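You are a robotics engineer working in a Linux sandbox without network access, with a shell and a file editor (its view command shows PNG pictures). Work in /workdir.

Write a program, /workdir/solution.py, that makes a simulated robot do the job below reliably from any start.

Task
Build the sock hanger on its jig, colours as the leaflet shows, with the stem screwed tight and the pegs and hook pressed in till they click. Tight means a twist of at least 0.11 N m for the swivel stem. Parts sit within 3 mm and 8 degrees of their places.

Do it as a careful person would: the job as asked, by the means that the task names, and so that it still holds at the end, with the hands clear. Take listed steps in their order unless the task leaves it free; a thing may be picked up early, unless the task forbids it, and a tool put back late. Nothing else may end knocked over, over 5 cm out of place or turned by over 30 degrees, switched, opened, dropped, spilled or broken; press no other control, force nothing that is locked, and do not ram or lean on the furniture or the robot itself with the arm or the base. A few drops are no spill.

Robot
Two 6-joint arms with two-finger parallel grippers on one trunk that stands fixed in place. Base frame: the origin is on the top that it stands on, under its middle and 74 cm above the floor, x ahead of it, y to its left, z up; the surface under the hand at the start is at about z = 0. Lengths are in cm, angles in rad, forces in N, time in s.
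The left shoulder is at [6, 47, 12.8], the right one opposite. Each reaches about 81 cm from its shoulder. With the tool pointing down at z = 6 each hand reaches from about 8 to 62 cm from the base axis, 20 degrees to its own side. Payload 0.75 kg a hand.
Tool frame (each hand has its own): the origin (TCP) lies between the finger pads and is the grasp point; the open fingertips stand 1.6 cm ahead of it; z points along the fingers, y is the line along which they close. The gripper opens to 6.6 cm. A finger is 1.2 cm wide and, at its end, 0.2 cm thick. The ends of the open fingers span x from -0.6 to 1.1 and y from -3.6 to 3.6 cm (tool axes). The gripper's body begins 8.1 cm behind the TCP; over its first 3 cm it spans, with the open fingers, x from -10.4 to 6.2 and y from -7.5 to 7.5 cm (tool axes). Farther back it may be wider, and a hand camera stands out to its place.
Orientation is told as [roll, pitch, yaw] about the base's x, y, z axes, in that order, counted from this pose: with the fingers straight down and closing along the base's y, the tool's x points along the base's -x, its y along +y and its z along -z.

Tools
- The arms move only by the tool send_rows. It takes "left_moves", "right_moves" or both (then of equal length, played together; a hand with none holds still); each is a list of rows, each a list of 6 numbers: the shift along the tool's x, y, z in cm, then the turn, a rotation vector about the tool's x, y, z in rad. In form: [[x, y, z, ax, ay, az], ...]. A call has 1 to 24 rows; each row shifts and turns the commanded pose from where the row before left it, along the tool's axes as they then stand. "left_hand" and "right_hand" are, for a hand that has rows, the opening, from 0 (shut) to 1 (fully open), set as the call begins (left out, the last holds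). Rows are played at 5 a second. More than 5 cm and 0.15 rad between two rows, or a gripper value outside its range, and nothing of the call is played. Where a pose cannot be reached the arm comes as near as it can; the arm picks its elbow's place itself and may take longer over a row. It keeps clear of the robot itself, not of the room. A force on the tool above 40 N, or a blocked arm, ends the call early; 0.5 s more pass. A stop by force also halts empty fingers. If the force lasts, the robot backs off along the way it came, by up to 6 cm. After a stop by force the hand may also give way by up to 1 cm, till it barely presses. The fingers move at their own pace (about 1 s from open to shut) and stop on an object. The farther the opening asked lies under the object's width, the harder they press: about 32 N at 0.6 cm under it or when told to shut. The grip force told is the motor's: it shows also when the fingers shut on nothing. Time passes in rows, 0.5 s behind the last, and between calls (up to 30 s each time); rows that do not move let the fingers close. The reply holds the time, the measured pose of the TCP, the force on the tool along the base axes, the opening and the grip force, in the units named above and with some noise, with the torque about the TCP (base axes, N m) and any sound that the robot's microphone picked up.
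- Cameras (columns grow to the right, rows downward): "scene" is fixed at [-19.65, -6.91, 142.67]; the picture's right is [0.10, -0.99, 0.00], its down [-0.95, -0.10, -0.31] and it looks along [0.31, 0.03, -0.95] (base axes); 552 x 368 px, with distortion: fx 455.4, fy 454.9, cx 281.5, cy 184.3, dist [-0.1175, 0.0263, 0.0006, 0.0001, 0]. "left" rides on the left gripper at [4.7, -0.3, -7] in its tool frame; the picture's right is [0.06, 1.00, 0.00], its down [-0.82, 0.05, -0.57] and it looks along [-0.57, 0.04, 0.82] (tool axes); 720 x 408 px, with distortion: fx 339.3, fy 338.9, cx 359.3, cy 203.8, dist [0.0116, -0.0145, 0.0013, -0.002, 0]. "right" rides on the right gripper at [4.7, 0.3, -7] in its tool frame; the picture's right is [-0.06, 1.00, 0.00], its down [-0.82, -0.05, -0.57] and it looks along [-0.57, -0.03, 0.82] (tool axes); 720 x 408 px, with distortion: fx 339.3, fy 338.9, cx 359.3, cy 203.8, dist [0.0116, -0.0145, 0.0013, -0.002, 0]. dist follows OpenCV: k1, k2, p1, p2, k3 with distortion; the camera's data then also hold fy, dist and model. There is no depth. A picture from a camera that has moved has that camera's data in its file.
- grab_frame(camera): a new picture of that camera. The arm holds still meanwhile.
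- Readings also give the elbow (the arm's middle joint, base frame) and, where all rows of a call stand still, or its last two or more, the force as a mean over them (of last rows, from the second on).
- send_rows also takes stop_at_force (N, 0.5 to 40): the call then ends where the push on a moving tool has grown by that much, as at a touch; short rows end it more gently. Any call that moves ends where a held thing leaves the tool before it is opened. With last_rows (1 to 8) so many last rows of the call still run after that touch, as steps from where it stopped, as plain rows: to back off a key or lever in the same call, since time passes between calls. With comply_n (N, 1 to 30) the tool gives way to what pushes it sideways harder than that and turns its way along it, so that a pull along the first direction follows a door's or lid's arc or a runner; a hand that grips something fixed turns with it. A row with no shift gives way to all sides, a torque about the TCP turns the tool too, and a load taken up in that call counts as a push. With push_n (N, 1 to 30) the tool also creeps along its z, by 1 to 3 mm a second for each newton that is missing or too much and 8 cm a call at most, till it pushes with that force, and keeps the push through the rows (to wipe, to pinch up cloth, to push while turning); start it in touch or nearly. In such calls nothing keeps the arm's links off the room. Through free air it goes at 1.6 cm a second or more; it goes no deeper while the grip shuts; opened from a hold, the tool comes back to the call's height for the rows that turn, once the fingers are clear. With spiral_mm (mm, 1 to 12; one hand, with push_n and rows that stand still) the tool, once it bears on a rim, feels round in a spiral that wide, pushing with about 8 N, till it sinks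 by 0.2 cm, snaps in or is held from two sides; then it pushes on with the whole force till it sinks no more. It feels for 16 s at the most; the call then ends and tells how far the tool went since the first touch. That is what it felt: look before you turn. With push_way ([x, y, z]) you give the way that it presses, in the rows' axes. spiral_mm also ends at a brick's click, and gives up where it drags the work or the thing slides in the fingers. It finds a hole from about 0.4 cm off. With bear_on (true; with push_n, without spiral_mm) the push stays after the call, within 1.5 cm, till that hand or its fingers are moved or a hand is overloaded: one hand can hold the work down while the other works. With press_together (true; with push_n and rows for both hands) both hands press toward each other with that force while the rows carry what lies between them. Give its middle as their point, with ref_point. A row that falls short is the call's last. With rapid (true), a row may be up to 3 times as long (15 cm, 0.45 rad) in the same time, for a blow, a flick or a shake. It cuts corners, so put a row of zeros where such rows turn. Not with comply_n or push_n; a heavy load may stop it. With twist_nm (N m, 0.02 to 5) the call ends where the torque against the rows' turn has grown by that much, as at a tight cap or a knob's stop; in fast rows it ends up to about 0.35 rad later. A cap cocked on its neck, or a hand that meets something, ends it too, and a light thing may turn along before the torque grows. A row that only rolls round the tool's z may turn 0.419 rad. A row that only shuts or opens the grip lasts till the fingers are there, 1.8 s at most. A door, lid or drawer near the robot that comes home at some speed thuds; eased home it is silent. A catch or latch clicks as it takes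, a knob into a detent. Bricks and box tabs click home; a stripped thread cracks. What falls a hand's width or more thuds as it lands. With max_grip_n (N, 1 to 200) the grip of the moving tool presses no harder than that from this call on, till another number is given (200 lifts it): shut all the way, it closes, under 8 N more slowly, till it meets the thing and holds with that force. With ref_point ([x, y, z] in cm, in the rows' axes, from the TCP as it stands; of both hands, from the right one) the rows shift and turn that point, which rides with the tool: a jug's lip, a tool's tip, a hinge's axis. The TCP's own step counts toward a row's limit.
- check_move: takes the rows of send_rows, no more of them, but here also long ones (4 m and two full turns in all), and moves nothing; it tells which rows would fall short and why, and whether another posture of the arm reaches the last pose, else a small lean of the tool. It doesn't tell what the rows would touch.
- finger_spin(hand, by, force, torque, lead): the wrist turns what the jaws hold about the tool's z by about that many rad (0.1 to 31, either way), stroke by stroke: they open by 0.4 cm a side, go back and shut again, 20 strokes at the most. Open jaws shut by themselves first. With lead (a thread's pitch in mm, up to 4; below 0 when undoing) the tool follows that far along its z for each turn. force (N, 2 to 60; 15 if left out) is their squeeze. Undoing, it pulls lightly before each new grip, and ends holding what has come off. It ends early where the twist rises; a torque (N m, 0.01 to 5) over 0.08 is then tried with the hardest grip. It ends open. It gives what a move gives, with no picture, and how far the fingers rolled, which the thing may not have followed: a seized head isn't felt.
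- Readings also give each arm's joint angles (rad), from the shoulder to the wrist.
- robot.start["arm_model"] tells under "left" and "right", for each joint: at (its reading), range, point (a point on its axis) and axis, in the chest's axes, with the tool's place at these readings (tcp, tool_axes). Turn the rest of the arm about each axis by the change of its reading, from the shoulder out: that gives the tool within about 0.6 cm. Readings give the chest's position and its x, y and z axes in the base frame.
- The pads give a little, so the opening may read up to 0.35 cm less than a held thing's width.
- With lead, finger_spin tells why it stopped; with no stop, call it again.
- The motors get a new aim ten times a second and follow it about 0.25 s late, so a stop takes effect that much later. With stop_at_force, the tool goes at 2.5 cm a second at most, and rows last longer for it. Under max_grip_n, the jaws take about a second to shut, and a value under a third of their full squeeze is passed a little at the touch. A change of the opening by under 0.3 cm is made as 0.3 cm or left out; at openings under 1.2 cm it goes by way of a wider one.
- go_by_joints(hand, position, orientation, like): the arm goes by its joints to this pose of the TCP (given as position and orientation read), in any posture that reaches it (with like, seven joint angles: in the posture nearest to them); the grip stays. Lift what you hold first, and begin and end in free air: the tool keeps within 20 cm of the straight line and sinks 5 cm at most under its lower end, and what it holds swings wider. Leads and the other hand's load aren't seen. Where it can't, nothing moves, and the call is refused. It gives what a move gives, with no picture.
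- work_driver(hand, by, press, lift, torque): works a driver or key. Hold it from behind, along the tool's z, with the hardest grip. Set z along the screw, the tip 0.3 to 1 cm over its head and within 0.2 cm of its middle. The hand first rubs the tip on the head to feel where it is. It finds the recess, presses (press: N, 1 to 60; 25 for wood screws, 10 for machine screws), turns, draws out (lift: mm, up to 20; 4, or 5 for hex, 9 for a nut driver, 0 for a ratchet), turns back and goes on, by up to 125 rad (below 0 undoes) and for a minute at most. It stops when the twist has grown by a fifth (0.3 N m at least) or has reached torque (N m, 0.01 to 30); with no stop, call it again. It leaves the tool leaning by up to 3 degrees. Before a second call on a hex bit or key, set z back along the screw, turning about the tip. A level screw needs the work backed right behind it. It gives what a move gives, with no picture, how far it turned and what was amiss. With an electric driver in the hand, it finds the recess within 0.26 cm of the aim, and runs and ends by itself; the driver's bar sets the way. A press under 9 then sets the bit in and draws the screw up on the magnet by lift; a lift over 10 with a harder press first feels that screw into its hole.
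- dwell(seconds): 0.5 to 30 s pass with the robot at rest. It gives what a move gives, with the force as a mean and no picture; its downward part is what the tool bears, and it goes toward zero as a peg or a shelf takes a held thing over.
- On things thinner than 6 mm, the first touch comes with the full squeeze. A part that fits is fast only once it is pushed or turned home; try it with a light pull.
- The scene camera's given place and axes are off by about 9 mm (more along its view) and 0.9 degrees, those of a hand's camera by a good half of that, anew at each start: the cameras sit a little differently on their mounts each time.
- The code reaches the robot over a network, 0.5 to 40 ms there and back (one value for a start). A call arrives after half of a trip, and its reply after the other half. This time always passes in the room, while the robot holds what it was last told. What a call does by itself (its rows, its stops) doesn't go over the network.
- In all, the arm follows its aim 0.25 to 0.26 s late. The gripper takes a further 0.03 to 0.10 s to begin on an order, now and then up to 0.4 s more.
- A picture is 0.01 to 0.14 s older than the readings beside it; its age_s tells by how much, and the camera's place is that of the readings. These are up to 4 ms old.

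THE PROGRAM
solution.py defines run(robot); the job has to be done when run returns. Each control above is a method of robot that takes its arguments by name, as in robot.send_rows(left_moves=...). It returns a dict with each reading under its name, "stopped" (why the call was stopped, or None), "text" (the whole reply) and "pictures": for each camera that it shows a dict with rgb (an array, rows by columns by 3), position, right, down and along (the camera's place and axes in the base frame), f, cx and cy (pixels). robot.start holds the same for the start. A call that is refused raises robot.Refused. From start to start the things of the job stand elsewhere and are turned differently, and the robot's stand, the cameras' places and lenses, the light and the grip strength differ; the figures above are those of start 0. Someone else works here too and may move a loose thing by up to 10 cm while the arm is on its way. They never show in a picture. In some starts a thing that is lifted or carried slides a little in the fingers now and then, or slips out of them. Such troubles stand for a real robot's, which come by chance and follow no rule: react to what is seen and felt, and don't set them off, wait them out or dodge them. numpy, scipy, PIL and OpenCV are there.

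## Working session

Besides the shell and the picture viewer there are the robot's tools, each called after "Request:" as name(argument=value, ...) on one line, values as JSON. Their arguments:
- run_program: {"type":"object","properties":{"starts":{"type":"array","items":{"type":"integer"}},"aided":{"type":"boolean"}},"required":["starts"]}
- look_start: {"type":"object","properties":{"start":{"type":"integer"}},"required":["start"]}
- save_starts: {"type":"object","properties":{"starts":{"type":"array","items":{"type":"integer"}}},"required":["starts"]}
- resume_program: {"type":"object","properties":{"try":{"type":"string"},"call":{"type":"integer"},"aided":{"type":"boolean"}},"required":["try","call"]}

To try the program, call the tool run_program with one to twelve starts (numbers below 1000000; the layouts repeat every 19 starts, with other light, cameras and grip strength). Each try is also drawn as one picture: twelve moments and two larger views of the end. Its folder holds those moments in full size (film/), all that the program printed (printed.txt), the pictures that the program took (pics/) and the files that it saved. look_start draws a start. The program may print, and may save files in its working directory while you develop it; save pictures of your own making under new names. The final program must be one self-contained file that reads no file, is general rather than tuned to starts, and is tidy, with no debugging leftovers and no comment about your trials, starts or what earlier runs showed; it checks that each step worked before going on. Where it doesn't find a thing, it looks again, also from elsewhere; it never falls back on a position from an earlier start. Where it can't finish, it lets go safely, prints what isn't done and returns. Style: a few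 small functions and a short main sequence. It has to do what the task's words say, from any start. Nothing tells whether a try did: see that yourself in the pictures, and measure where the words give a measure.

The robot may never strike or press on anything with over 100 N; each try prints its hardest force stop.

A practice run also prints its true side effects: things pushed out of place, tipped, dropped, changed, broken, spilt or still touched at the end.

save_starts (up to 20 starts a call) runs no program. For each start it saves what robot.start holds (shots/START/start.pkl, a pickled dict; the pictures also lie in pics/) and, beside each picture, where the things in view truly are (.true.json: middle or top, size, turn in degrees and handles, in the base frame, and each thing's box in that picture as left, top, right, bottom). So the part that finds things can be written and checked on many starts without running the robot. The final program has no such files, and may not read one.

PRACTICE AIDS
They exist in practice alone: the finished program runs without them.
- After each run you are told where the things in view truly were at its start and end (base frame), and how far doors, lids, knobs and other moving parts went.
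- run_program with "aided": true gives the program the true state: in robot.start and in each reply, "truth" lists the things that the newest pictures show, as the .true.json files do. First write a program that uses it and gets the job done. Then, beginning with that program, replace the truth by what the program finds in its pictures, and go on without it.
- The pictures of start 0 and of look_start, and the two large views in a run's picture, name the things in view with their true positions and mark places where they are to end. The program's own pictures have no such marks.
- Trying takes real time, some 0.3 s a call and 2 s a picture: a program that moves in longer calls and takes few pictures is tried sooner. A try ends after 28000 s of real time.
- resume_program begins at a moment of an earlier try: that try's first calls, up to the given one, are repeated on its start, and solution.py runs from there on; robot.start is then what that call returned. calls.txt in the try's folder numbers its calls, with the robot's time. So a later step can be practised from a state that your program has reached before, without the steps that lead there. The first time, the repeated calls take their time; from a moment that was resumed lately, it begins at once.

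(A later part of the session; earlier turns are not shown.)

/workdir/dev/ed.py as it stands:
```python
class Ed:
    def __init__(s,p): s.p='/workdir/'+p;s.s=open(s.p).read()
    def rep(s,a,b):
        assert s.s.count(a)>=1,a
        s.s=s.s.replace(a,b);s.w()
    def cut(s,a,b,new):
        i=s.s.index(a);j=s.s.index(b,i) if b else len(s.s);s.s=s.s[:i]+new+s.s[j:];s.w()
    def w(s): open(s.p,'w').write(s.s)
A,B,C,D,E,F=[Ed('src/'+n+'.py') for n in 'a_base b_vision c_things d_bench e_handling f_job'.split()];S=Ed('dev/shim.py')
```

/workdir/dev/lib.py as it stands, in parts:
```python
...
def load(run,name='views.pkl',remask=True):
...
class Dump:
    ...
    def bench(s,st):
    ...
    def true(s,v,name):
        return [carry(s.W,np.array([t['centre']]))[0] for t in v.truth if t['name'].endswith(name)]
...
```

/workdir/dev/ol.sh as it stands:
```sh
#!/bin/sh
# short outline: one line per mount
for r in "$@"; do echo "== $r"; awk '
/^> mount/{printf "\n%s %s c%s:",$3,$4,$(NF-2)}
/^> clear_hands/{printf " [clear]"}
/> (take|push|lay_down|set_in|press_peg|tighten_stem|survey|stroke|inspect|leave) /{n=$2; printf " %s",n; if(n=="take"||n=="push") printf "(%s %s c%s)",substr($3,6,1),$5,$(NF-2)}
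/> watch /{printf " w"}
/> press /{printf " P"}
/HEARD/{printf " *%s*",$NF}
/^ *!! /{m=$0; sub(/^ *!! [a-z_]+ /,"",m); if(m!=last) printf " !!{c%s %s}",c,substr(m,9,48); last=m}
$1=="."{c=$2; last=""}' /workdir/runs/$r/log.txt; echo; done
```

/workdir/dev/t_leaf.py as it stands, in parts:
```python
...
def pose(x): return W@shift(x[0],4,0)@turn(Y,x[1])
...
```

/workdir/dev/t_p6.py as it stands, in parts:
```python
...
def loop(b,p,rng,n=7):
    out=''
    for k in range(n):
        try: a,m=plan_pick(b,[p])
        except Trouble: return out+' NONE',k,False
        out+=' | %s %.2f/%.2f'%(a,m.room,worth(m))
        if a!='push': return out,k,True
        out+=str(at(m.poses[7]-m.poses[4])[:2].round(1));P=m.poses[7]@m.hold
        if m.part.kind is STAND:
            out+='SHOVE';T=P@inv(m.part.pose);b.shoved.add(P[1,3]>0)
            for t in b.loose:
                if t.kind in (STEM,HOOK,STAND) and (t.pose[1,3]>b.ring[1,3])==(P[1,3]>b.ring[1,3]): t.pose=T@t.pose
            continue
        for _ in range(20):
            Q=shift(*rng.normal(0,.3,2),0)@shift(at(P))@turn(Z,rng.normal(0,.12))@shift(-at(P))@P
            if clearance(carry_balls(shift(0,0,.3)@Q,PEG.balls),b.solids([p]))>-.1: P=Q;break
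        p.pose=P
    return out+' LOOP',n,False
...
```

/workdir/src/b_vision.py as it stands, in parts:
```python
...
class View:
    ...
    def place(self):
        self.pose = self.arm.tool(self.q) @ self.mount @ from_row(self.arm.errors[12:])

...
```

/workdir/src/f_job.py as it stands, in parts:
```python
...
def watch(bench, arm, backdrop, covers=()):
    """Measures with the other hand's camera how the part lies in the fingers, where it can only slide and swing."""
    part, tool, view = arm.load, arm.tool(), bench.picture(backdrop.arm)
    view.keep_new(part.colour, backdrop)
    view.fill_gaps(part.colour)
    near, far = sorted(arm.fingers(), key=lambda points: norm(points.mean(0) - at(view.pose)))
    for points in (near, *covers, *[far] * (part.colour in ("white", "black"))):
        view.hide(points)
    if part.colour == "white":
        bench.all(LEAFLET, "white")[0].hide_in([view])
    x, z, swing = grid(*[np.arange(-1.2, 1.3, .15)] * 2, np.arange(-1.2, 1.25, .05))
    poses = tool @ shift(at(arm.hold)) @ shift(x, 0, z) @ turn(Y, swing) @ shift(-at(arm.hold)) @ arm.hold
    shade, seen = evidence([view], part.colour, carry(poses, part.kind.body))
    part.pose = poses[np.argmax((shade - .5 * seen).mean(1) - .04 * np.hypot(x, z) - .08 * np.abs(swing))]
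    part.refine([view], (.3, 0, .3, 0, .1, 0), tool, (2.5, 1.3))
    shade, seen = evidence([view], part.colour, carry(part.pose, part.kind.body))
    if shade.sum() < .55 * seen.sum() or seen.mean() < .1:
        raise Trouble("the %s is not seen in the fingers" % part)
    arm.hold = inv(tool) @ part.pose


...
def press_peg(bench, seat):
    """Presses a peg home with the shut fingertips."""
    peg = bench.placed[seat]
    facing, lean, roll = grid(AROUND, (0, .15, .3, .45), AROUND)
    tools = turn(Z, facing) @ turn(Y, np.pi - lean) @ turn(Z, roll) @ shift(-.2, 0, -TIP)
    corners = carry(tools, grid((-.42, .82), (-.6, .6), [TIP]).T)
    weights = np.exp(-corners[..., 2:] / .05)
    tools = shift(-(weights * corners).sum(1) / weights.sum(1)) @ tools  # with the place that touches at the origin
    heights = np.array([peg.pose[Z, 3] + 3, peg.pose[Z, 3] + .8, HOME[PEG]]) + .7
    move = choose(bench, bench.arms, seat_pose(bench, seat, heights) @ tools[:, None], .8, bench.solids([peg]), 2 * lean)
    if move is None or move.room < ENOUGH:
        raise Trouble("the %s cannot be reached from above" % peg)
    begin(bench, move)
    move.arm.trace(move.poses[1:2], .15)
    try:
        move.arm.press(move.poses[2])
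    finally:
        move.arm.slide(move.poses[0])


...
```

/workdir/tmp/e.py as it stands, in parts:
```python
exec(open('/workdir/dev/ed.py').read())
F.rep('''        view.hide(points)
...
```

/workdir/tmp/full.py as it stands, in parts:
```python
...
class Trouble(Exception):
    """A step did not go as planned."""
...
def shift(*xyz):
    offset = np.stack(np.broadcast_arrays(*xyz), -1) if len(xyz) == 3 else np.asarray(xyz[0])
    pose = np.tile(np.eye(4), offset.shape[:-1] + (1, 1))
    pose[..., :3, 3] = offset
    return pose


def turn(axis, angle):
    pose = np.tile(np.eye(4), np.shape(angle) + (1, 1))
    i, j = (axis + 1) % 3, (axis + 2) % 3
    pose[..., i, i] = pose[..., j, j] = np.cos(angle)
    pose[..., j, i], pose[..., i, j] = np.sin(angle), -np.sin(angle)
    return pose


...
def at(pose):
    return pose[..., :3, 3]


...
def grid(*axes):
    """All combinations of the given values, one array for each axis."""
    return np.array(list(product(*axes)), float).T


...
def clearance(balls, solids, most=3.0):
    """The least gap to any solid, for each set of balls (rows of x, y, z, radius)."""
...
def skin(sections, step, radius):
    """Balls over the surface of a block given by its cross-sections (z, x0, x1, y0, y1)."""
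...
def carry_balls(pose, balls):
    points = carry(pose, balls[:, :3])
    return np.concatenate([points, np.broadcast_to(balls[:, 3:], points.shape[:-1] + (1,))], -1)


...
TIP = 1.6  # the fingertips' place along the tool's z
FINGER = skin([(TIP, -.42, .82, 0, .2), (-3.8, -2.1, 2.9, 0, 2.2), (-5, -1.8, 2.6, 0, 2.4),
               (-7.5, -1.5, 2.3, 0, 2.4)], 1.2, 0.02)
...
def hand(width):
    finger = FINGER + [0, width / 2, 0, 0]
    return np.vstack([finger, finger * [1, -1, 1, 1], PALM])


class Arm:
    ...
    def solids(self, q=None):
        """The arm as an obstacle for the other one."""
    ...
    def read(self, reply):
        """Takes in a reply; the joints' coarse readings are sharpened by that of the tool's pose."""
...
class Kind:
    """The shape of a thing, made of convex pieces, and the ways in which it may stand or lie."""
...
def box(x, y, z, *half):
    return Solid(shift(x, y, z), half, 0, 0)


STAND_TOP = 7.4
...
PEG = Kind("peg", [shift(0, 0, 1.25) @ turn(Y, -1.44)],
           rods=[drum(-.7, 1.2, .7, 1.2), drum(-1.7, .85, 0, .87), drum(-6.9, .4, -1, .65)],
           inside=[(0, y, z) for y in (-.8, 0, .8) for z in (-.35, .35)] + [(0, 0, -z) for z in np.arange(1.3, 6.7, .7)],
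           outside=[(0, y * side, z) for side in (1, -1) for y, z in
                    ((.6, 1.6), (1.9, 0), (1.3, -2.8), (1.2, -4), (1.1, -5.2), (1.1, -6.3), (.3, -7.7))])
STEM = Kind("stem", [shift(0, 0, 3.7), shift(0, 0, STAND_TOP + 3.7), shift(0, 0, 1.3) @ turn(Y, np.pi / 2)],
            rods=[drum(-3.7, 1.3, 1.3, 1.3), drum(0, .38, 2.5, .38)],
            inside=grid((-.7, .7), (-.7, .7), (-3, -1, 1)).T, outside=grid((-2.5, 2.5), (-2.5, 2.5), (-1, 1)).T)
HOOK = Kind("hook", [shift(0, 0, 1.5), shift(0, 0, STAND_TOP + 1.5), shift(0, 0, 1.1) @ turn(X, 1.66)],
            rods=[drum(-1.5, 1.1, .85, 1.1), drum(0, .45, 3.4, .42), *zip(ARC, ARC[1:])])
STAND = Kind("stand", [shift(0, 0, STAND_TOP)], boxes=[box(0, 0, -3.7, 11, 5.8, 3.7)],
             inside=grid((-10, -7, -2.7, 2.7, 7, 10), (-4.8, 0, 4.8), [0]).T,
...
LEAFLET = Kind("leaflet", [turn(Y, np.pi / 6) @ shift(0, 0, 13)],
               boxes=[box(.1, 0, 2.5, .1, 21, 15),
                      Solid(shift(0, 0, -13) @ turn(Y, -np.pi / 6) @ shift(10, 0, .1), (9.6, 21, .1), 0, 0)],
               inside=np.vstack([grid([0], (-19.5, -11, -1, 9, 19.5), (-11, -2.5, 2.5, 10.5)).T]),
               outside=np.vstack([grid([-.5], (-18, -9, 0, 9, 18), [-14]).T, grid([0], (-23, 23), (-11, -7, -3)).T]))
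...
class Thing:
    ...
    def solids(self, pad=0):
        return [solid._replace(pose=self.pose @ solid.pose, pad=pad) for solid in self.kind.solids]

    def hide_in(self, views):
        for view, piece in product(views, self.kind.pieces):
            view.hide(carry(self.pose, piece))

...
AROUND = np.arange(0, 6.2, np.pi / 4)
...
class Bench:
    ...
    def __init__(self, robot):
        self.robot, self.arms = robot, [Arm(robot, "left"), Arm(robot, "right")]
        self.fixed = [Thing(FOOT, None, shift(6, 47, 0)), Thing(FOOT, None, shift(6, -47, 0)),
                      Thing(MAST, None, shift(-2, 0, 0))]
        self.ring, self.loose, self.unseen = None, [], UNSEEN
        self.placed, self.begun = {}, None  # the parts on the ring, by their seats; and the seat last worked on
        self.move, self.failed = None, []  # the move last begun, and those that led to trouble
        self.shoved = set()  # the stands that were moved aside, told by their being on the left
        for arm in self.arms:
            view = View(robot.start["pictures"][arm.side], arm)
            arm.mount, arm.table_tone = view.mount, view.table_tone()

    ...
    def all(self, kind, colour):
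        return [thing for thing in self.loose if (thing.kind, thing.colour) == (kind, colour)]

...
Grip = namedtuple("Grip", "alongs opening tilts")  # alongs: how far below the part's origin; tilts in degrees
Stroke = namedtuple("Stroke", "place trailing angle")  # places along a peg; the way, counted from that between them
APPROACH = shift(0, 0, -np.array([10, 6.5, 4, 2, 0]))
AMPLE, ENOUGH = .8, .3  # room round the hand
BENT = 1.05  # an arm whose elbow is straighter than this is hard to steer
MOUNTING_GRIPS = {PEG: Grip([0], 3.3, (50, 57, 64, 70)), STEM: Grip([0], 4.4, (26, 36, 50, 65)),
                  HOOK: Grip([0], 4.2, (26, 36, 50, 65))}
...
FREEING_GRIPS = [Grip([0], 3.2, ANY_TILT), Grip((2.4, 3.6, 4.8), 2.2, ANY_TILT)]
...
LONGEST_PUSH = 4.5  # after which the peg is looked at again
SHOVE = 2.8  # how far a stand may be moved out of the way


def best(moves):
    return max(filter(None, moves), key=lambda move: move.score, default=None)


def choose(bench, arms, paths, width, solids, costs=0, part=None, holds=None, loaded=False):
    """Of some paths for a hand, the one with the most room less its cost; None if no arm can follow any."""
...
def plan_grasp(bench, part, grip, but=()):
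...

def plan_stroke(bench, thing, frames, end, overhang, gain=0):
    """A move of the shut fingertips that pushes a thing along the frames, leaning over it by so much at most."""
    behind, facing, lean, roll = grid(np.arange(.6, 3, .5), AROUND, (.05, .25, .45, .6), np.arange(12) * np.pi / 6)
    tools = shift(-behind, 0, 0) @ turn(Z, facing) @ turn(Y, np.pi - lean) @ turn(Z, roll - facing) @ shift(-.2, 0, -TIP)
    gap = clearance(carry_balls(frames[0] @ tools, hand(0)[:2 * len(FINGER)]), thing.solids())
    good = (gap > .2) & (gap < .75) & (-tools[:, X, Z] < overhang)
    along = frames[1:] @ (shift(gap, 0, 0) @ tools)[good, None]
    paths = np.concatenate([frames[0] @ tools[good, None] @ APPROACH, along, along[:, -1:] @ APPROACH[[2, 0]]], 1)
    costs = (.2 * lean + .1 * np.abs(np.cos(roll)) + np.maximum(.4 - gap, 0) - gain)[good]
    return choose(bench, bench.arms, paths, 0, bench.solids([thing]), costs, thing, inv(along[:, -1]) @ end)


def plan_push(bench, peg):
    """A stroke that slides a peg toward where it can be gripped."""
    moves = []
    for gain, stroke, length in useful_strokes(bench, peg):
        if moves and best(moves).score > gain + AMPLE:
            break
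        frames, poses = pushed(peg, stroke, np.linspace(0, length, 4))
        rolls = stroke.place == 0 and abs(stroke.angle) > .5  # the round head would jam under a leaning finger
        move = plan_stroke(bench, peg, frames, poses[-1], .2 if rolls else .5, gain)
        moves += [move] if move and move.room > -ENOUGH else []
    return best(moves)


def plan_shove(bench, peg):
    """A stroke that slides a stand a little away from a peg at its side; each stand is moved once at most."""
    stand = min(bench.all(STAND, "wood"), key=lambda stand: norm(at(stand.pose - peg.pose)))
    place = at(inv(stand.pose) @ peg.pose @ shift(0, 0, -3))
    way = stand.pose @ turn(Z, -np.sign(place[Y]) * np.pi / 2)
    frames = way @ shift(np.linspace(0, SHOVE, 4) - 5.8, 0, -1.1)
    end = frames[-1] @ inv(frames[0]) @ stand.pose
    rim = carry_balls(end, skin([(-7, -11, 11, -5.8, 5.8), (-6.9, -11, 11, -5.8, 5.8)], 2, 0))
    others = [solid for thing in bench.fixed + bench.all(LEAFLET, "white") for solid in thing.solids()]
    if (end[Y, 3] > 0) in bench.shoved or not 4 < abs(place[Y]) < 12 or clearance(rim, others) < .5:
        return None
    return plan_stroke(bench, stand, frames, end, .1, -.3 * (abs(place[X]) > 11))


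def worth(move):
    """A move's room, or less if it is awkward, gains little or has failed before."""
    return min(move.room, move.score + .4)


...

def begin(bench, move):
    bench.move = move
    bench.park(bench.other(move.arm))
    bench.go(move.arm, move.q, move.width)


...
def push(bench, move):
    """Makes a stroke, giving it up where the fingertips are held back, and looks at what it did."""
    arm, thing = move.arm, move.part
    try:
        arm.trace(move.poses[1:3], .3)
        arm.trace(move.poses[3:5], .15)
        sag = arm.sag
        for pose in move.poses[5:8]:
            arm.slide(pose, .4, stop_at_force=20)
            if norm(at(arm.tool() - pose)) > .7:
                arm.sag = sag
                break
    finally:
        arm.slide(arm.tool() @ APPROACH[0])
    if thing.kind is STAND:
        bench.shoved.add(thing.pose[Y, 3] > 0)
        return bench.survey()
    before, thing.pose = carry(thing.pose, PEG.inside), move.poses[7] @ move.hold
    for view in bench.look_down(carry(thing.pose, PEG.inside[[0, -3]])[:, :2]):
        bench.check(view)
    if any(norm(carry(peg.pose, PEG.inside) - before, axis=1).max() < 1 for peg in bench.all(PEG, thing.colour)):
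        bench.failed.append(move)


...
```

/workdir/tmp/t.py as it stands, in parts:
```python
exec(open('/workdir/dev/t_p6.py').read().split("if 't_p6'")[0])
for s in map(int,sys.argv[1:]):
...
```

```bash
cd /workdir && cat dev/t_p5.py | head -60; cat dev/t_map.py; cat dev/x5.py; ls shots tmp | head -100; python - <<'E'
import json,glob
for s in (15,16,17):
    T={}
    for f in glob.glob(f'/workdir/shots/{s}/pics/*.true.json'):
        for t in json.load(open(f))['things']: T[(t['name'],tuple(t['centre']))]=t
    print(s)
    for t in T.values(): print('  ',{k:v for k,v in t.items() if k!='box'})
    break
E
```

```text
# closed-loop model test of the push planner on the hard pegs
exec(open('/workdir/dev/t_p3.py').read().split("if 't_p3'")[0])
def flip(p):
    m=shift(at(p.pose@shift(0,0,-3.1)));p.pose=m@turn(Z,np.pi)@inv(m)@p.pose
def layout2(s):
    b=layout(s)
    for p in b.loose:
        if p.kind is PEG and s==8 and norm(at(p.pose)[:2]-[54,-6])<1: flip(p)
        if p.kind is PEG and s==11 and norm(at(p.pose)[:2]-[18,38])<1 and 0: flip(p)
    return b
if 't_p5' in sys.argv[0]:
  for s in map(int,sys.argv[1:]):
    b=layout2(s);pegs=[t for t in b.loose if t.kind is PEG];rest=[t for t in b.loose if t.kind is not PEG]
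    for p in pegs:
        b.loose=rest+[p];r=lambda gs:max([m.room for m in (plan_grasp(b,p,g) for g in gs) if m],default=-9)
        out='%d %s'%(s,at(p.pose)[:2].round());t0=time.time()
        for k in range(6):
            f=r([MOUNTING_GRIPS[PEG],*FREEING_GRIPS]);out+=' g%.2f'%f
            if f>.3: break
            m=plan_push(b,p)
            if m is None: out+=' NONE';break
            p.pose=m.poses[-1]@m.hold;out+=' | push %.2f %s'%(m.room,at(m.poses[-1]-m.poses[4])[:2].round(1))
        if k or f<=.3: print(out,'%.1fs'%(time.time()-t0),flush=True)
# top-down map of the model at events: t_map.py RUN:ev[:x,y,halfsize] ...
exec(open('/workdir/dev/lib.py').read())
def topmap(b,c=(35,0),h=55,size=600,extra=()):
    im=np.full((size,size,3),(120,150,120),np.uint8);s=size/2/h
    px=lambda p:(np.c_[size/2-(p[:,1]-c[1])*s,size/2-(p[:,0]-c[0])*s]).astype(np.float32)
    for t in sorted(b.things(),key=lambda t:t.kind is PEG):
        for p in t.kind.pieces:
            q=hull(px(carry(t.pose,p))).astype(np.int32)
            if t.kind is PEG: cv2.fillConvexPoly(im,q,PAL[t.colour])
            cv2.polylines(im,[q],True,(0,0,0),1,cv2.LINE_AA)
    for P,col in extra:
        for u in px(P[:,:3]): cv2.circle(im,tuple(u.astype(int).tolist()),2,col,-1)
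    return im
if __name__=='__main__' and 't_map' in sys.argv[0]:
    ims=[]
    for a in sys.argv[1:]:
        run,ev,*c=a.split(':');D_=Dump(run);b=D_.bench(int(ev));c=eval(c[0]) if c else (35,0,55)
        ims.append(topmap(b,c[:2],c[2]))
    tile(ims,2)


_T = dict(at=None, log=[])
_pp = plan_pick
def plan_pick(bench, parts):
    p = min(parts, key=lambda p: norm(at(p.pose @ shift(0, 0, -3)) - _T['at'])); _T['at'] = at(p.pose @ shift(0, 0, -3))
    return _pp(bench, [p])
def _free(bench, colour):
    if _T['again']: bench.survey()
    _T['again'] = True
    for _ in range(8):
        action, move = aim(bench, PEG, colour)
        _T['log'].append('%s%s %.2f c%d' % (action, '' if move.part.kind is PEG else ' STAND', move.room, _D['calls']))
        mine = norm(at(move.part.pose @ shift(0, 0, -3)) - _T['at']) < .1
        if action == 'push':
            p0 = move.part.pose; push(bench, move)
            if move.part.kind is PEG:
                want = move.poses[7] @ move.hold
                if mine: _T['at'] = at(want @ shift(0, 0, -3))
                got = min(bench.all(PEG, move.part.colour), key=lambda p: norm(at((p.pose - want) @ shift(0, 0, -3)))).pose
                ends = np.array([[0, 0, 0], [0, 0, -6.]]); F = shift(*at(p0)[:2], 0) @ turn(Z, np.arctan2(-p0[1, 2], -p0[0, 2]))
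                _T['log'].append('want %s got %s' % tuple((carry(inv(F) @ P, ends) - carry(inv(F) @ p0, ends))[:, :2].ravel().round(1) for P in (want, got)))
            continue
        take(bench, move); lay_down(bench, move.arm)
        if mine: return
    raise Trouble('loop')
def _run(robot):
    bench = Bench(robot)
    calibrate(bench); bench.survey()
    hard = [(p.colour, at(p.pose @ shift(0, 0, -3))) for p in bench.loose if p.kind is PEG and max([m.room for m in (plan_grasp(bench, p, g, [t for t in bench.loose if t.kind is PEG]) for g in [MOUNTING_GRIPS[PEG], *FREEING_GRIPS]) if m], default=-9) < .3]
    for colour, place in hard:
        _T.update(at=place, log=[], again=False)
        try: persist(bench, _free, colour, tries=3)
        except Trouble as e: print('FAILED', e)
        print(colour, place[:2].round(), ' | '.join(_T['log']))
    clear_hands(bench)
shots:
0
1
10
11
12
13
14
15
16
17
18
2
3
4
5
6
7
8
9

tmp:
a.png
b.png
e.py
full.py
gripviews.pkl
o1
o1.txt
o2
o2.txt
p.py
p1.py
p2.py
p3.py
p4.py
p5.py
partviews.pkl
probe.pkl
ringfits.pkl
sheetA.png
sheetB.png
src_023
src_034b
src_040
src_v0
t.py
t2.py
things0.pkl
things1.pkl
things10.pkl
things11.pkl
things2.pkl
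things3.pkl
things4.pkl
things5.pkl
things6.pkl
things7.pkl
things8.pkl
things9.pkl
15
   {'name': 'hanging peg', 'centre': [55.8, 21.9, 0.8], 'size': [2.4, 2.4, 7.6], 'yaw': -106.0, 'tilt': 82, 'foot_top_z': [-0.9, 2.6]}
   {'name': 'hanging peg', 'centre': [42.6, -20.0, 0.8], 'size': [2.4, 2.4, 7.6], 'yaw': 54.0, 'tilt': 82, 'foot_top_z': [-0.9, 2.6]}
   {'name': 'hanging peg', 'centre': [17.7, 29.7, 0.8], 'size': [2.4, 2.4, 7.6], 'yaw': 113.0, 'tilt': 82, 'foot_top_z': [-0.9, 2.6]}
   {'name': 'hanging peg', 'centre': [20.5, -28.4, 0.8], 'size': [2.4, 2.4, 7.6], 'yaw': 109.0, 'tilt': 82, 'foot_top_z': [-0.9, 2.6]}
   {'name': 'hanging peg', 'centre': [18.5, -39.4, 0.8], 'size': [2.4, 2.4, 7.6], 'yaw': -80.0, 'tilt': 82, 'foot_top_z': [-0.9, 2.6]}
   {'name': 'hanging peg', 'centre': [22.6, 12.6, 0.8], 'size': [2.4, 2.4, 7.6], 'yaw': 135.0, 'tilt': 82, 'foot_top_z': [-0.9, 2.6]}
   {'name': 'hanging peg', 'centre': [35.3, -40.5, 0.8], 'size': [2.4, 2.4, 7.6], 'yaw': 33.0, 'tilt': 82, 'foot_top_z': [-0.9, 2.6]}
   {'name': 'hanging peg', 'centre': [51.4, 32.3, 0.8], 'size': [2.4, 2.4, 7.6], 'yaw': 118.0, 'tilt': 82, 'foot_top_z': [-0.9, 2.6]}
   {'name': 'hanging peg', 'centre': [44.9, 30.1, 1.0], 'size': [2.4, 2.4, 7.6], 'yaw': 155.0, 'tilt': 79, 'foot_top_z': [-0.9, 2.9]}
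   {'name': 'hanging peg', 'centre': [17.5, -20.8, 0.8], 'size': [2.4, 2.4, 7.6], 'yaw': -55.0, 'tilt': 82, 'foot_top_z': [-0.9, 2.6]}
   {'name': 'hanging peg', 'centre': [18.1, 13.3, 0.8], 'size': [2.4, 2.4, 7.6], 'yaw': -104.0, 'tilt': 82, 'foot_top_z': [-0.9, 2.6]}
   {'name': 'hanging peg', 'centre': [38.6, -41.9, 0.8], 'size': [2.4, 2.4, 7.6], 'yaw': 18.0, 'tilt': 82, 'foot_top_z': [-0.9, 2.6]}
   {'name': 'swivel stem', 'centre': [49.8, 23.9, 10.5], 'size': [2.6, 2.6, 6.2], 'yaw': -73.0, 'tilt': 0, 'foot_top_z': [7.4, 13.6]}
   {'name': 'swivel hook', 'centre': [42.8, -32.0, 12.1], 'size': [5.2, 2.2, 9.4], 'yaw': -90.0, 'tilt': 0, 'foot_top_z': [7.4, 16.8]}
   {'name': 'hanger ring', 'centre': [36.0, -5.0, 8.9], 'size': [25.9, 25.9, 2.6], 'yaw': -90.0, 'tilt': 0, 'foot_top_z': [7.6, 10.2]}
   {'name': 'peg stand', 'centre': [34.5, -32.0, 4.3], 'size': [11.6, 22.0, 8.5], 'yaw': -90.0, 'tilt': 0, 'foot_top_z': [0.0, 8.5]}
```

```bash
cd /workdir && python - <<'E'
exec(open('dev/ed.py').read())
F.rep('''    if part.colour == "white":
        bench.all(LEAFLET, "white")[0].hide_in([view])
    x, z, swing''','''    x, z, swing''')
E
for s in 34 35 36; do grep -n "> survey\|> plan_pick\|> push" runs/040_start$s/log.txt | awk '{print $2,$3,$NF}' | head -40 | tr '\n' ';'; echo; done; cat dev/t_p3.py | head -30; cat dev/t_see.py; sh dev/ol.sh 040_start34 040_start35 040_start36
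```

```text
survey call 1;> plan_pick 8;> plan_pick 10;> plan_pick 22;> plan_pick 24;> plan_pick 26;> plan_pick 38;> plan_pick 40;> plan_pick 44;> plan_pick 46;> plan_pick 58;> survey 62;> plan_pick 67;> survey 71;> plan_pick 76;> survey 80;> plan_pick 85;> survey 89;> plan_pick 94;> survey 98;> plan_pick 103;> survey 107;> plan_pick 112;> survey 116;> plan_pick 121;
survey call 1;> plan_pick 8;> plan_pick 10;> plan_pick 22;> plan_pick 24;> plan_pick 36;> plan_pick 38;> plan_pick 42;> plan_pick 44;> plan_pick 56;> plan_pick 58;> plan_pick 62;> plan_pick 64;> plan_pick 76;> plan_pick 78;> plan_pick 98;> plan_pick 100;> plan_pick 112;> plan_pick 114;> plan_pick 118;> plan_pick 120;> plan_pick 132;> plan_pick 134;> push 135;> plan_pick 138;> plan_pick 140;> plan_pick 144;> plan_pick 146;> plan_pick 158;> plan_pick 160;> plan_pick 172;> plan_pick 174;> plan_pick 186;> plan_pick 188;> plan_pick 200;> plan_pick 202;> push 203;> plan_pick 206;> plan_pick 208;> push 209;
survey call 1;> plan_pick 6;> plan_pick 8;> plan_pick 20;> plan_pick 22;> plan_pick 34;> plan_pick 36;> plan_pick 48;> plan_pick 50;> plan_pick 54;> plan_pick 56;> plan_pick 68;> plan_pick 70;> plan_pick 74;> plan_pick 76;> plan_pick 88;> plan_pick 90;> plan_pick 94;> plan_pick 96;> plan_pick 108;> plan_pick 110;> plan_pick 112;> plan_pick 114;> plan_pick 116;> plan_pick 118;> plan_pick 120;> survey 125;> plan_pick 129;> plan_pick 131;> plan_pick 133;> push 134;> plan_pick 137;> plan_pick 139;> plan_pick 143;> plan_pick 145;> plan_pick 157;> plan_pick 159;> push 160;> survey 161;> plan_pick 165;
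# per-peg feasibility by grip family, other pegs removed
exec(open('/workdir/dev/t_map.py').read())
def layout(s,full=True):
    b=Bench(stub(0));th,b.ring=pickle.load(open(f'/workdir/tmp/things{s}.pkl','rb'));b.loose=[Thing(KINDS[k],c,P) for k,c,P in th];b.unseen=[];b.fixed.append(Thing(JIG,None,b.ring))
    for a in b.arms: a.q=PARK
    if full:
        for x,y,_ in EYES: s_=Seat(PEG,'red',x,y);b.placed[s_]=Thing(PEG,'red',seat_pose(b,s_,HOME[PEG]))
    return b
if 't_p3' in sys.argv[0]:
  out=[]
  for s in map(int,sys.argv[1:]):
    b=layout(s);pegs=[t for t in b.loose if t.kind is PEG];rest=[t for t in b.loose if t.kind is not PEG];P=dict(b.placed)
    for p in pegs:
        b.loose=rest+[p];r=lambda gs:max([m.room for m in (plan_grasp(b,p,g) for g in gs) if m],default=-9)
        b.placed=P
        t=r([MOUNTING_GRIPS[PEG]])
        if t>.5: out.append((s,t,*[1]*5));continue
        G0=[Grip(0,3.2,ANY_TILT,[0])]+[Grip(a,2.2,ANY_TILT,[0]) for a in (2.4,3.6,4.8)]
        f=r(G0)
        if f>.5: out.append((s,t,f,*[1]*4));continue
        f2=r([Grip(5.8,1.9,ANY_TILT,[0]),Grip(4.8,2.0,ANY_TILT,[0])])
        f3=r([Grip(a,2.6,ANY_TILT,[-15,15]) for a in (2.4,3.6,4.8)]);f4=r([Grip(a,3.2,ANY_TILT,[-30,30]) for a in (2.4,3.6,4.8)])
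        b.placed={};f5=r(G0)
        out.append((s,t,f,f2,f3,f4,f5));print(s,at(p.pose)[:2].round(),np.array(out[-1][1:]),flush=True)
  out=np.array(out);print(len(out),'take',(out[:,1]>.5).sum(),'free',(out[:,2]>.5).sum())
# crops of all views since a given view showing a place: t_see.py RUN ev x y firstview lastview
exec(open('/workdir/dev/lib.py').read())
run,ev=sys.argv[1],int(sys.argv[2]);p=np.array([float(sys.argv[3]),float(sys.argv[4]),1]);D_=Dump(run);b=D_.bench(ev);ims=[]
for n in range(int(sys.argv[5]),int(sys.argv[6])+1):
    v=D_.view(n);u=v.project(p[None])[0]
    if (u>10).all() and (u<np.array(v.size)-10).all() and v.clear[int(u[1]),int(u[0])] and norm(at(v.pose)-p)<48:
        s=norm(at(v.pose)-p)/339*18
        im=crop(v,p,draw(v,[t for t in b.loose]),(300,300),s);cv2.putText(im,str(n),(3,14),0,.5,(255,255,255));ims.append(im)
        T=[t for t in D_.true(v,'peg')];T=min(T,key=lambda t:norm(t-p)) if T else None
print(T,[at(t.pose@shift(0,0,-3.1)) for t in b.loose if t.kind is PEG and norm(at(t.pose)-p)<6])
tile(ims[:12],4)
== 040_start34
 survey
red peg(4.2,4.2) c165: take(r 0.80 c168) set_in w w leave press_peg P *snap*
red peg(-4.2,4.2) c204: take(l 0.80 c211) set_in w w leave press_peg P *snap*
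red peg(-4.2,-4.2) c245: take(r 0.80 c249) lay_down take(r 0.80 c269) set_in w w leave press_peg P *snap*
red peg(4.2,-4.2) c298: !!{c298 'the part was not found')} [clear]
red peg(4.2,-4.2) c301: inspect survey !!{c412 'the part was not found')} [clear]
red peg(4.2,-4.2) c416: inspect survey !!{c527 'the part was not found')} [clear]
red peg(4.2,-4.2) c531: inspect survey !!{c642 'the part was not found')} [clear]
red peg(4.2,-4.2) c646: inspect survey !!{c757 'the part was not found')} [clear]
red peg(4.2,-4.2) c762: inspect survey !!{c873 'the part was not found')} [clear]
red peg(4.2,-4.2) c877: inspect survey !!{c988 'the part was not found')} [clear]
red peg(4.2,-4.2) c992: inspect survey !!{c1103 'the part was not found')} [clear]
== 040_start35
 survey
red peg(4.2,4.2) c166: take(r 0.80 c170) set_in w w leave press_peg P *snap*
red peg(-4.2,4.2) c202: take(r 0.80 c207) set_in w w leave press_peg P *snap*
red peg(-4.2,-4.2) c240: take(l 0.75 c243) lay_down take(l 0.80 c261) set_in w w leave press_peg P *snap*
red peg(4.2,-4.2) c300: take(l 0.80 c303) lay_down take(l 0.80 c319) set_in w w leave press_peg P *snap*
white peg(11.5,0.0) c354: take(l 0.80 c357) set_in w w w w w w w leave press_peg P *snap*
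white peg(0.0,11.5) c429: take(r 0.73 c433) set_in w w leave press_peg P *snap*
white peg(-11.5,0.0) c466: take(r 0.80 c470) lay_down take(r 0.80 c486) set_in w w leave press_peg P *snap*
white peg(-0.0,-11.5) c519: push(l 0.12 c522) take(l 0.80 c539) lay_down take(l 0.80 c555) set_in w w leave press_peg P *snap*
yellow peg(8.1,8.1) c593: take(r 0.80 c596) set_in w w leave press_peg P *snap*
yellow peg(-8.1,8.1) c629: take(l 0.80 c632) set_in w w leave press_peg P *snap*
yellow peg(-8.1,-8.1) c664: take(l 0.80 c668) set_in w w leave press_peg P *snap*
yellow peg(8.1,-8.1) c700: push(r 0.11 c704) push(r -0.17 c721) !!{c735 'the blue hook is not where it was')} [clear]
yellow peg(8.1,-8.1) c739: inspect survey !!{c788 'the part cannot be reached')} [clear]
yellow peg(8.1,-8.1) c790: inspect survey !!{c839 'the part cannot be reached')} [clear]
yellow peg(8.1,-8.1) c841: inspect survey !!{c890 'the part cannot be reached')} [clear]
yellow peg(8.1,-8.1) c892: inspect survey !!{c941 'the part cannot be reached')} [clear]
yellow peg(8.1,-8.1) c943: inspect survey !!{c992 'the part cannot be reached')} [clear]
yellow peg(8.1,-8.1) c994: inspect survey !!{c1043 'the part cannot be reached')} [clear]
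yellow peg(8.1,-8.1) c1045: inspect survey !!{c1095 'the part was not found')} [clear]
== 040_start36
 survey
red peg(4.2,4.2) c101: take(r 0.80 c104) set_in w w leave press_peg P *snap*
red peg(-4.2,4.2) c142: take(l 0.50 c145) set_in w w leave press_peg P *snap*
red peg(-4.2,-4.2) c174: take(r 0.80 c179) set_in w w leave press_peg P *snap*
red peg(4.2,-4.2) c217: take(l 0.69 c220) lay_down take(l 0.80 c236) set_in w w leave press_peg P *snap*
white peg(11.5,0.0) c271: take(r 0.80 c275) lay_down take(r 0.80 c293) set_in w w leave press_peg P *snap*
white peg(0.0,11.5) c338: take(r 0.80 c342) lay_down take(r 0.80 c360) set_in w w leave press_peg P *snap*
white peg(-11.5,0.0) c401: !!{c414 'the looks at the white peg do not agree')} [clear]
white peg(-11.5,0.0) c418: inspect survey push(l 0.80 c514) take(l 0.80 c533) lay_down take(l 0.80 c552) set_in w w leave press_peg P *snap*
white peg(-0.0,-11.5) c589: push(l 0.80 c592) survey take(l 0.55 c711) set_in w w leave press_peg P *snap*
yellow peg(8.1,8.1) c750: take(r 0.46 c753) set_in w w leave press_peg P *snap*
yellow peg(-8.1,8.1) c786: take(l 0.80 c789) lay_down take(l 0.80 c807) set_in w w leave press_peg P *snap*
yellow peg(-8.1,-8.1) c838: push(r 0.74 c844) push(r 0.48 c861) push(r 0.19 c877) take(r 0.80 c893) lay_down take(r 0.80 c912) set_in w w leave press_peg P *snap*
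yellow peg(8.1,-8.1) c944: !!{c944 'the part was not found')} [clear]
yellow peg(8.1,-8.1) c947: inspect survey !!{c1058 'the part was not found')} [clear]
yellow peg(8.1,-8.1) c1062: inspect survey !!{c1173 'the part was not found')} [clear]
yellow peg(8.1,-8.1) c1177: inspect survey !!{c1288 'the part was not found')} [clear]
yellow peg(8.1,-8.1) c1292: inspect survey !!{c1403 'the part was not found')} [clear]
yellow peg(8.1,-8.1) c1407: inspect survey !!{c1518 'the part was not found')} [clear]
yellow peg(8.1,-8.1) c1522: inspect survey !!{c1633 'the part was not found')} [clear]
yellow peg(8.1,-8.1) c1637: inspect survey !!{c1748 'the part was not found')} [clear]
```

```bash
cd /workdir && OMP_NUM_THREADS=1 python dev/t_map.py 040_start34:8:35,0,50 040_start35:8:35,0,50 040_start36:6:35,0,50 040_start35:202:35,0,50
```

```text
(no output)
```

View /workdir/tmp/a.png

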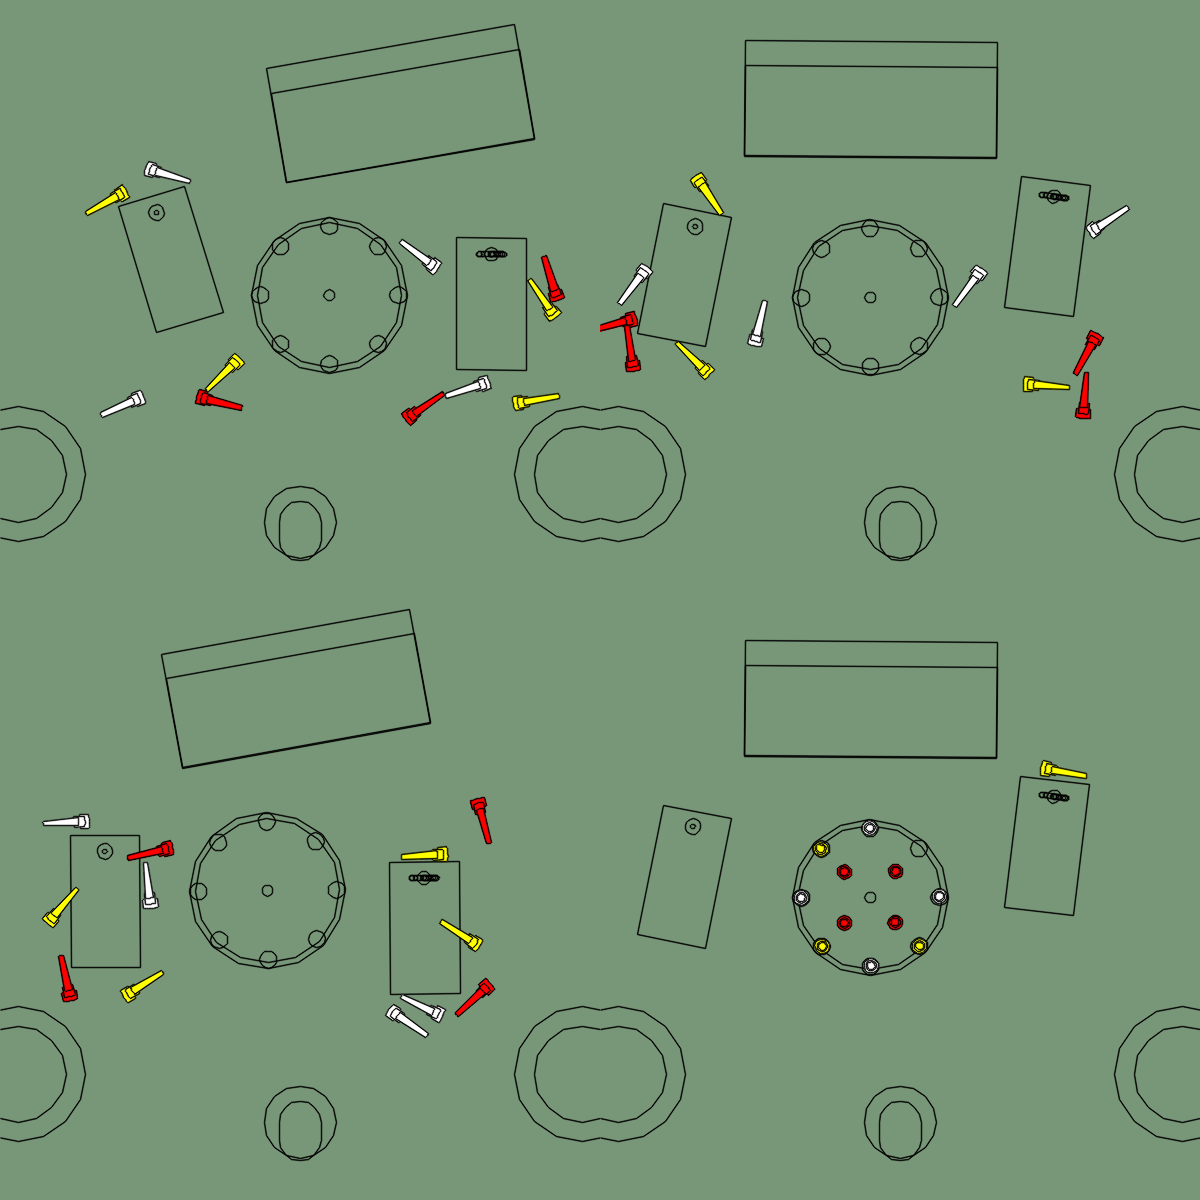

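```bash
cd /workdir && python - <<'E'
exec(open('dev/ed.py').read())
E.rep('''SHOVE = 2.8  # how far a stand may be moved out of the way
''','''LEEWAY = 3.7  # how far a stand may be moved from its place
HOLES = (-8, -2.5, 3)  # where a stand has pairs of holes, counted toward the part that it bears
''')
E.rep('''Stroke = namedtuple("Stroke", "place trailing angle")  # places along a peg; the way, counted from that between them
''','''Stroke = namedtuple("Stroke", "place trailing angle")  # places along a peg; the way, counted from that between them
Drag = namedtuple("Drag", "score stand offset swept")  # swept: the pegs in the stand's way
''')
E.cut('def plan_stroke(','def plan_push','''def onward(tools, along):
    """Paths that come in to the tools' poses, go along and draw back."""
    return np.concatenate([tools[:, None] @ APPROACH, along, along[:, -1:] @ APPROACH[[2, 0]]], 1)


def plan_stroke(bench, peg, frames, end, overhang, gain):
    """A move of the shut fingertips that pushes a peg along the frames, leaning over it by so much at most."""
    behind, facing, lean, roll = grid(np.arange(.6, 3, .5), AROUND, (.05, .25, .45, .6), np.arange(12) * np.pi / 6)
    tools = shift(-behind, 0, 0) @ turn(Z, facing) @ turn(Y, np.pi - lean) @ turn(Z, roll - facing) @ BEHIND_TIPS
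    gap = clearance(carry_balls(frames[0] @ tools, hand(0)[:2 * len(FINGER)]), peg.solids())
    good = (gap > .2) & (gap < .75) & (-tools[:, X, Z] < overhang)
    along = frames[1:] @ (shift(gap, 0, 0) @ tools)[good, None]
    costs = (.2 * lean + .1 * np.abs(np.cos(roll)) + np.maximum(.4 - gap, 0) - gain)[good]
    paths = onward(frames[0] @ tools[good], along)
    return choose(bench, bench.arms, paths, 0, bench.solids([peg]), costs, peg, inv(along[:, -1]) @ end)


''')
E.rep('''APPROACH = shift(0, 0, -np.array([10, 6.5, 4, 2, 0]))
''','''APPROACH = shift(0, 0, -np.array([10, 6.5, 4, 2, 0]))
BEHIND_TIPS = shift(-.2, 0, -TIP)  # the tool, seen from between its fingertips
''')
F.rep('@ turn(Z, roll) @ shift(-.2, 0, -TIP)','@ turn(Z, roll) @ BEHIND_TIPS')
E.cut('def plan_shove(','def worth','''def useful_drags(bench, peg):
    """The shifts of the nearest stand that give a peg more room and keep the stand near its place."""
    stand = min(bench.all(STAND, "wood"), key=lambda stand: norm(at(stand.pose - peg.pose)))
    block = [BLOCK._replace(pose=stand.pose @ BLOCK.pose)]
    rim = carry_balls(stand.pose, skin([(-7, -11, 11, -5.8, 5.8), (-6.9, -11, 11, -5.8, 5.8)], 2, 0))
    fixed = [solid for thing in bench.fixed + bench.all(LEAFLET, "white") for solid in thing.solids()]
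    pegs = [thing for thing in bench.loose if thing.kind is PEG]
    for heading, reach in product(np.arange(0, 6.2, np.pi / 12), (LEEWAY, LEEWAY / 2)):
        offset = at(turn(Z, heading) @ shift(reach, 0, 0)) - bench.dragged.get(stand.pose[Y, 3] > 0, 0)
        steps = shift(np.linspace(0, 1, 5)[:, None] * offset)
        rooms = clearance(carry_balls(steps, rim), fixed)
        gaps_left = {other: clearance(carry_balls(inv(steps) @ other.pose, PEG.balls)[..., None, :], block, 6)
                     for other in pegs}
        swept = [other for other, gap in gaps_left.items() if gap[2:].min() < min(gap[0].min() + .5, .4)]
        gain = np.mean(gaps_left[peg][-1] - gaps_left[peg][0])
        if gain > .8 and rooms.min() >= min(rooms[0], .8):
            yield Drag(gain - len(swept), stand, offset, swept)


def plan_drag(bench, drag):
    """A move that slides a stand with the fingertips in two of its holes."""
    stand = drag.stand
    borne = [at(inv(stand.pose) @ thing.pose) for thing in bench.loose if thing.kind in (STEM, HOOK)]
    hole, yaw = grid(np.multiply(HOLES, np.sign(min(borne, key=norm, default=[1])[X])), (0, np.pi))
    tools = stand.pose @ shift(hole, 0, -.55) @ turn(Z, yaw) @ turn(Y, np.pi) @ BEHIND_TIPS
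    paths = onward(tools, shift(np.linspace(0, 1, 4)[1:, None] * drag.offset) @ tools[:, None])
    return choose(bench, bench.arms, paths, 5.25, bench.solids([stand]), .03 * np.abs(hole) + len(drag.swept), stand)


''')
E.cut('def plan_pick(','def begin','''def options(bench, parts):
    """Ways to get at one of the parts, the plainest first: each an action and the moves that would do it."""
    def freeing(pegs):
        return [plan_grasp(bench, peg, grip) for peg in pegs for grip in FREEING_GRIPS]
    yield "take", [plan_grasp(bench, part, MOUNTING_GRIPS[part.kind]) for part in parts]
    pegs = [part for part in parts if part.kind is PEG]
    yield "free", freeing(pegs)
    beside = [thing for thing in bench.loose if thing.kind is PEG and thing not in parts and
              any(clearance(carry_balls(thing.pose, PEG.balls), part.solids()) < 2.5 for part in parts)]
    yield "free", freeing(beside)
    yield "push", [plan_push(bench, peg) for peg in pegs]
    drag = best(drag for peg in pegs for drag in useful_drags(bench, peg))
    if drag:
        yield "free", freeing(drag.swept)
        yield "push", [plan_drag(bench, drag)]
        beside += [peg for peg in drag.swept if peg not in parts]
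    yield "push", [plan_push(bench, peg) for peg in beside]


def plan_pick(bench, parts):
    """What to do first to get one of the parts, and with which move: take it, free a peg, or push something aside."""
    found = []
    for action, moves in options(bench, parts):
        move = best(moves)
        if move and worth(move) > ENOUGH:
            return action, move
        found += [(action, move)] if move and move.room > -ENOUGH else []
    if not found:
        raise Trouble("the part cannot be reached" if parts else "the part was not found")
    return max(found, key=lambda option: worth(option[1]))


''')
E.rep('''        bench.shoved.add(thing.pose[Y, 3] > 0)
''','''        side = thing.pose[Y, 3] > 0
        bench.dragged[side] = bench.dragged.get(side, 0) + at(move.poses[7] - move.poses[4])
''')
D.rep('''        self.shoved = set()  # the stands that were moved aside, told by their being on the left
''','''        self.dragged = {}  # how far each stand was moved, told by its being on the left
''')
C.rep('''STAND = Kind("stand", [shift(0, 0, STAND_TOP)], boxes=[box(0, 0, -3.7, 11, 5.8, 3.7)],''','''BLOCK = box(0, 0, -3.7, 11, 5.8, 3.7)  # the space that a stand takes up
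STAND = Kind("stand", [shift(0, 0, STAND_TOP)], boxes=[BLOCK],''')
t=Ed('dev/t_p6.py')
t.rep('''out+=str(at(m.poses[7]-m.poses[4])[:2].round(1));P=m.poses[7]@m.hold
        if m.part.kind is STAND:
            out+='SHOVE';T=P@inv(m.part.pose);b.shoved.add(P[1,3]>0)
''','''out+=str(at(m.poses[7]-m.poses[4])[:2].round(1))
        if m.part.kind is STAND:
            out+='SHOVE';T=shift(at(m.poses[7]-m.poses[4]));P=m.part.pose;b.dragged[P[1,3]>0]=b.dragged.get(P[1,3]>0,0)+at(T)
''')
t.rep('''            continue
        for _''','''            continue
        P=m.poses[7]@m.hold
        for _''')
E
export OMP_NUM_THREADS=1; (timeout 550 python dev/t_p6.py "range(0,80)" > tmp/o1 2>&1 &) ; timeout 550 python dev/t_p6.py "range(80,160)" > tmp/o2 2>&1; sleep 5; cat tmp/o1 tmp/o2
```

```text
5 8 [33. 24.]  | push 0.80/0.80[0.  3.7]SHOVE | take 0.68/0.68 12s
15 11 [43. -8.]  | push 0.71/0.38[2.6 1.2] | push 0.80/0.41[-2.7 -1.6] | push 0.42/-0.01[-2.8 -1.4] | push 0.47/0.18[-2.6 -1.1] | free 0.36/0.36 27s
89 10 [ 17. -32.]  | push 0.80/0.80[3.7 0. ]SHOVE | take 0.80/0.80 3s
pushes [74  5  1] failed 0 of 80
```

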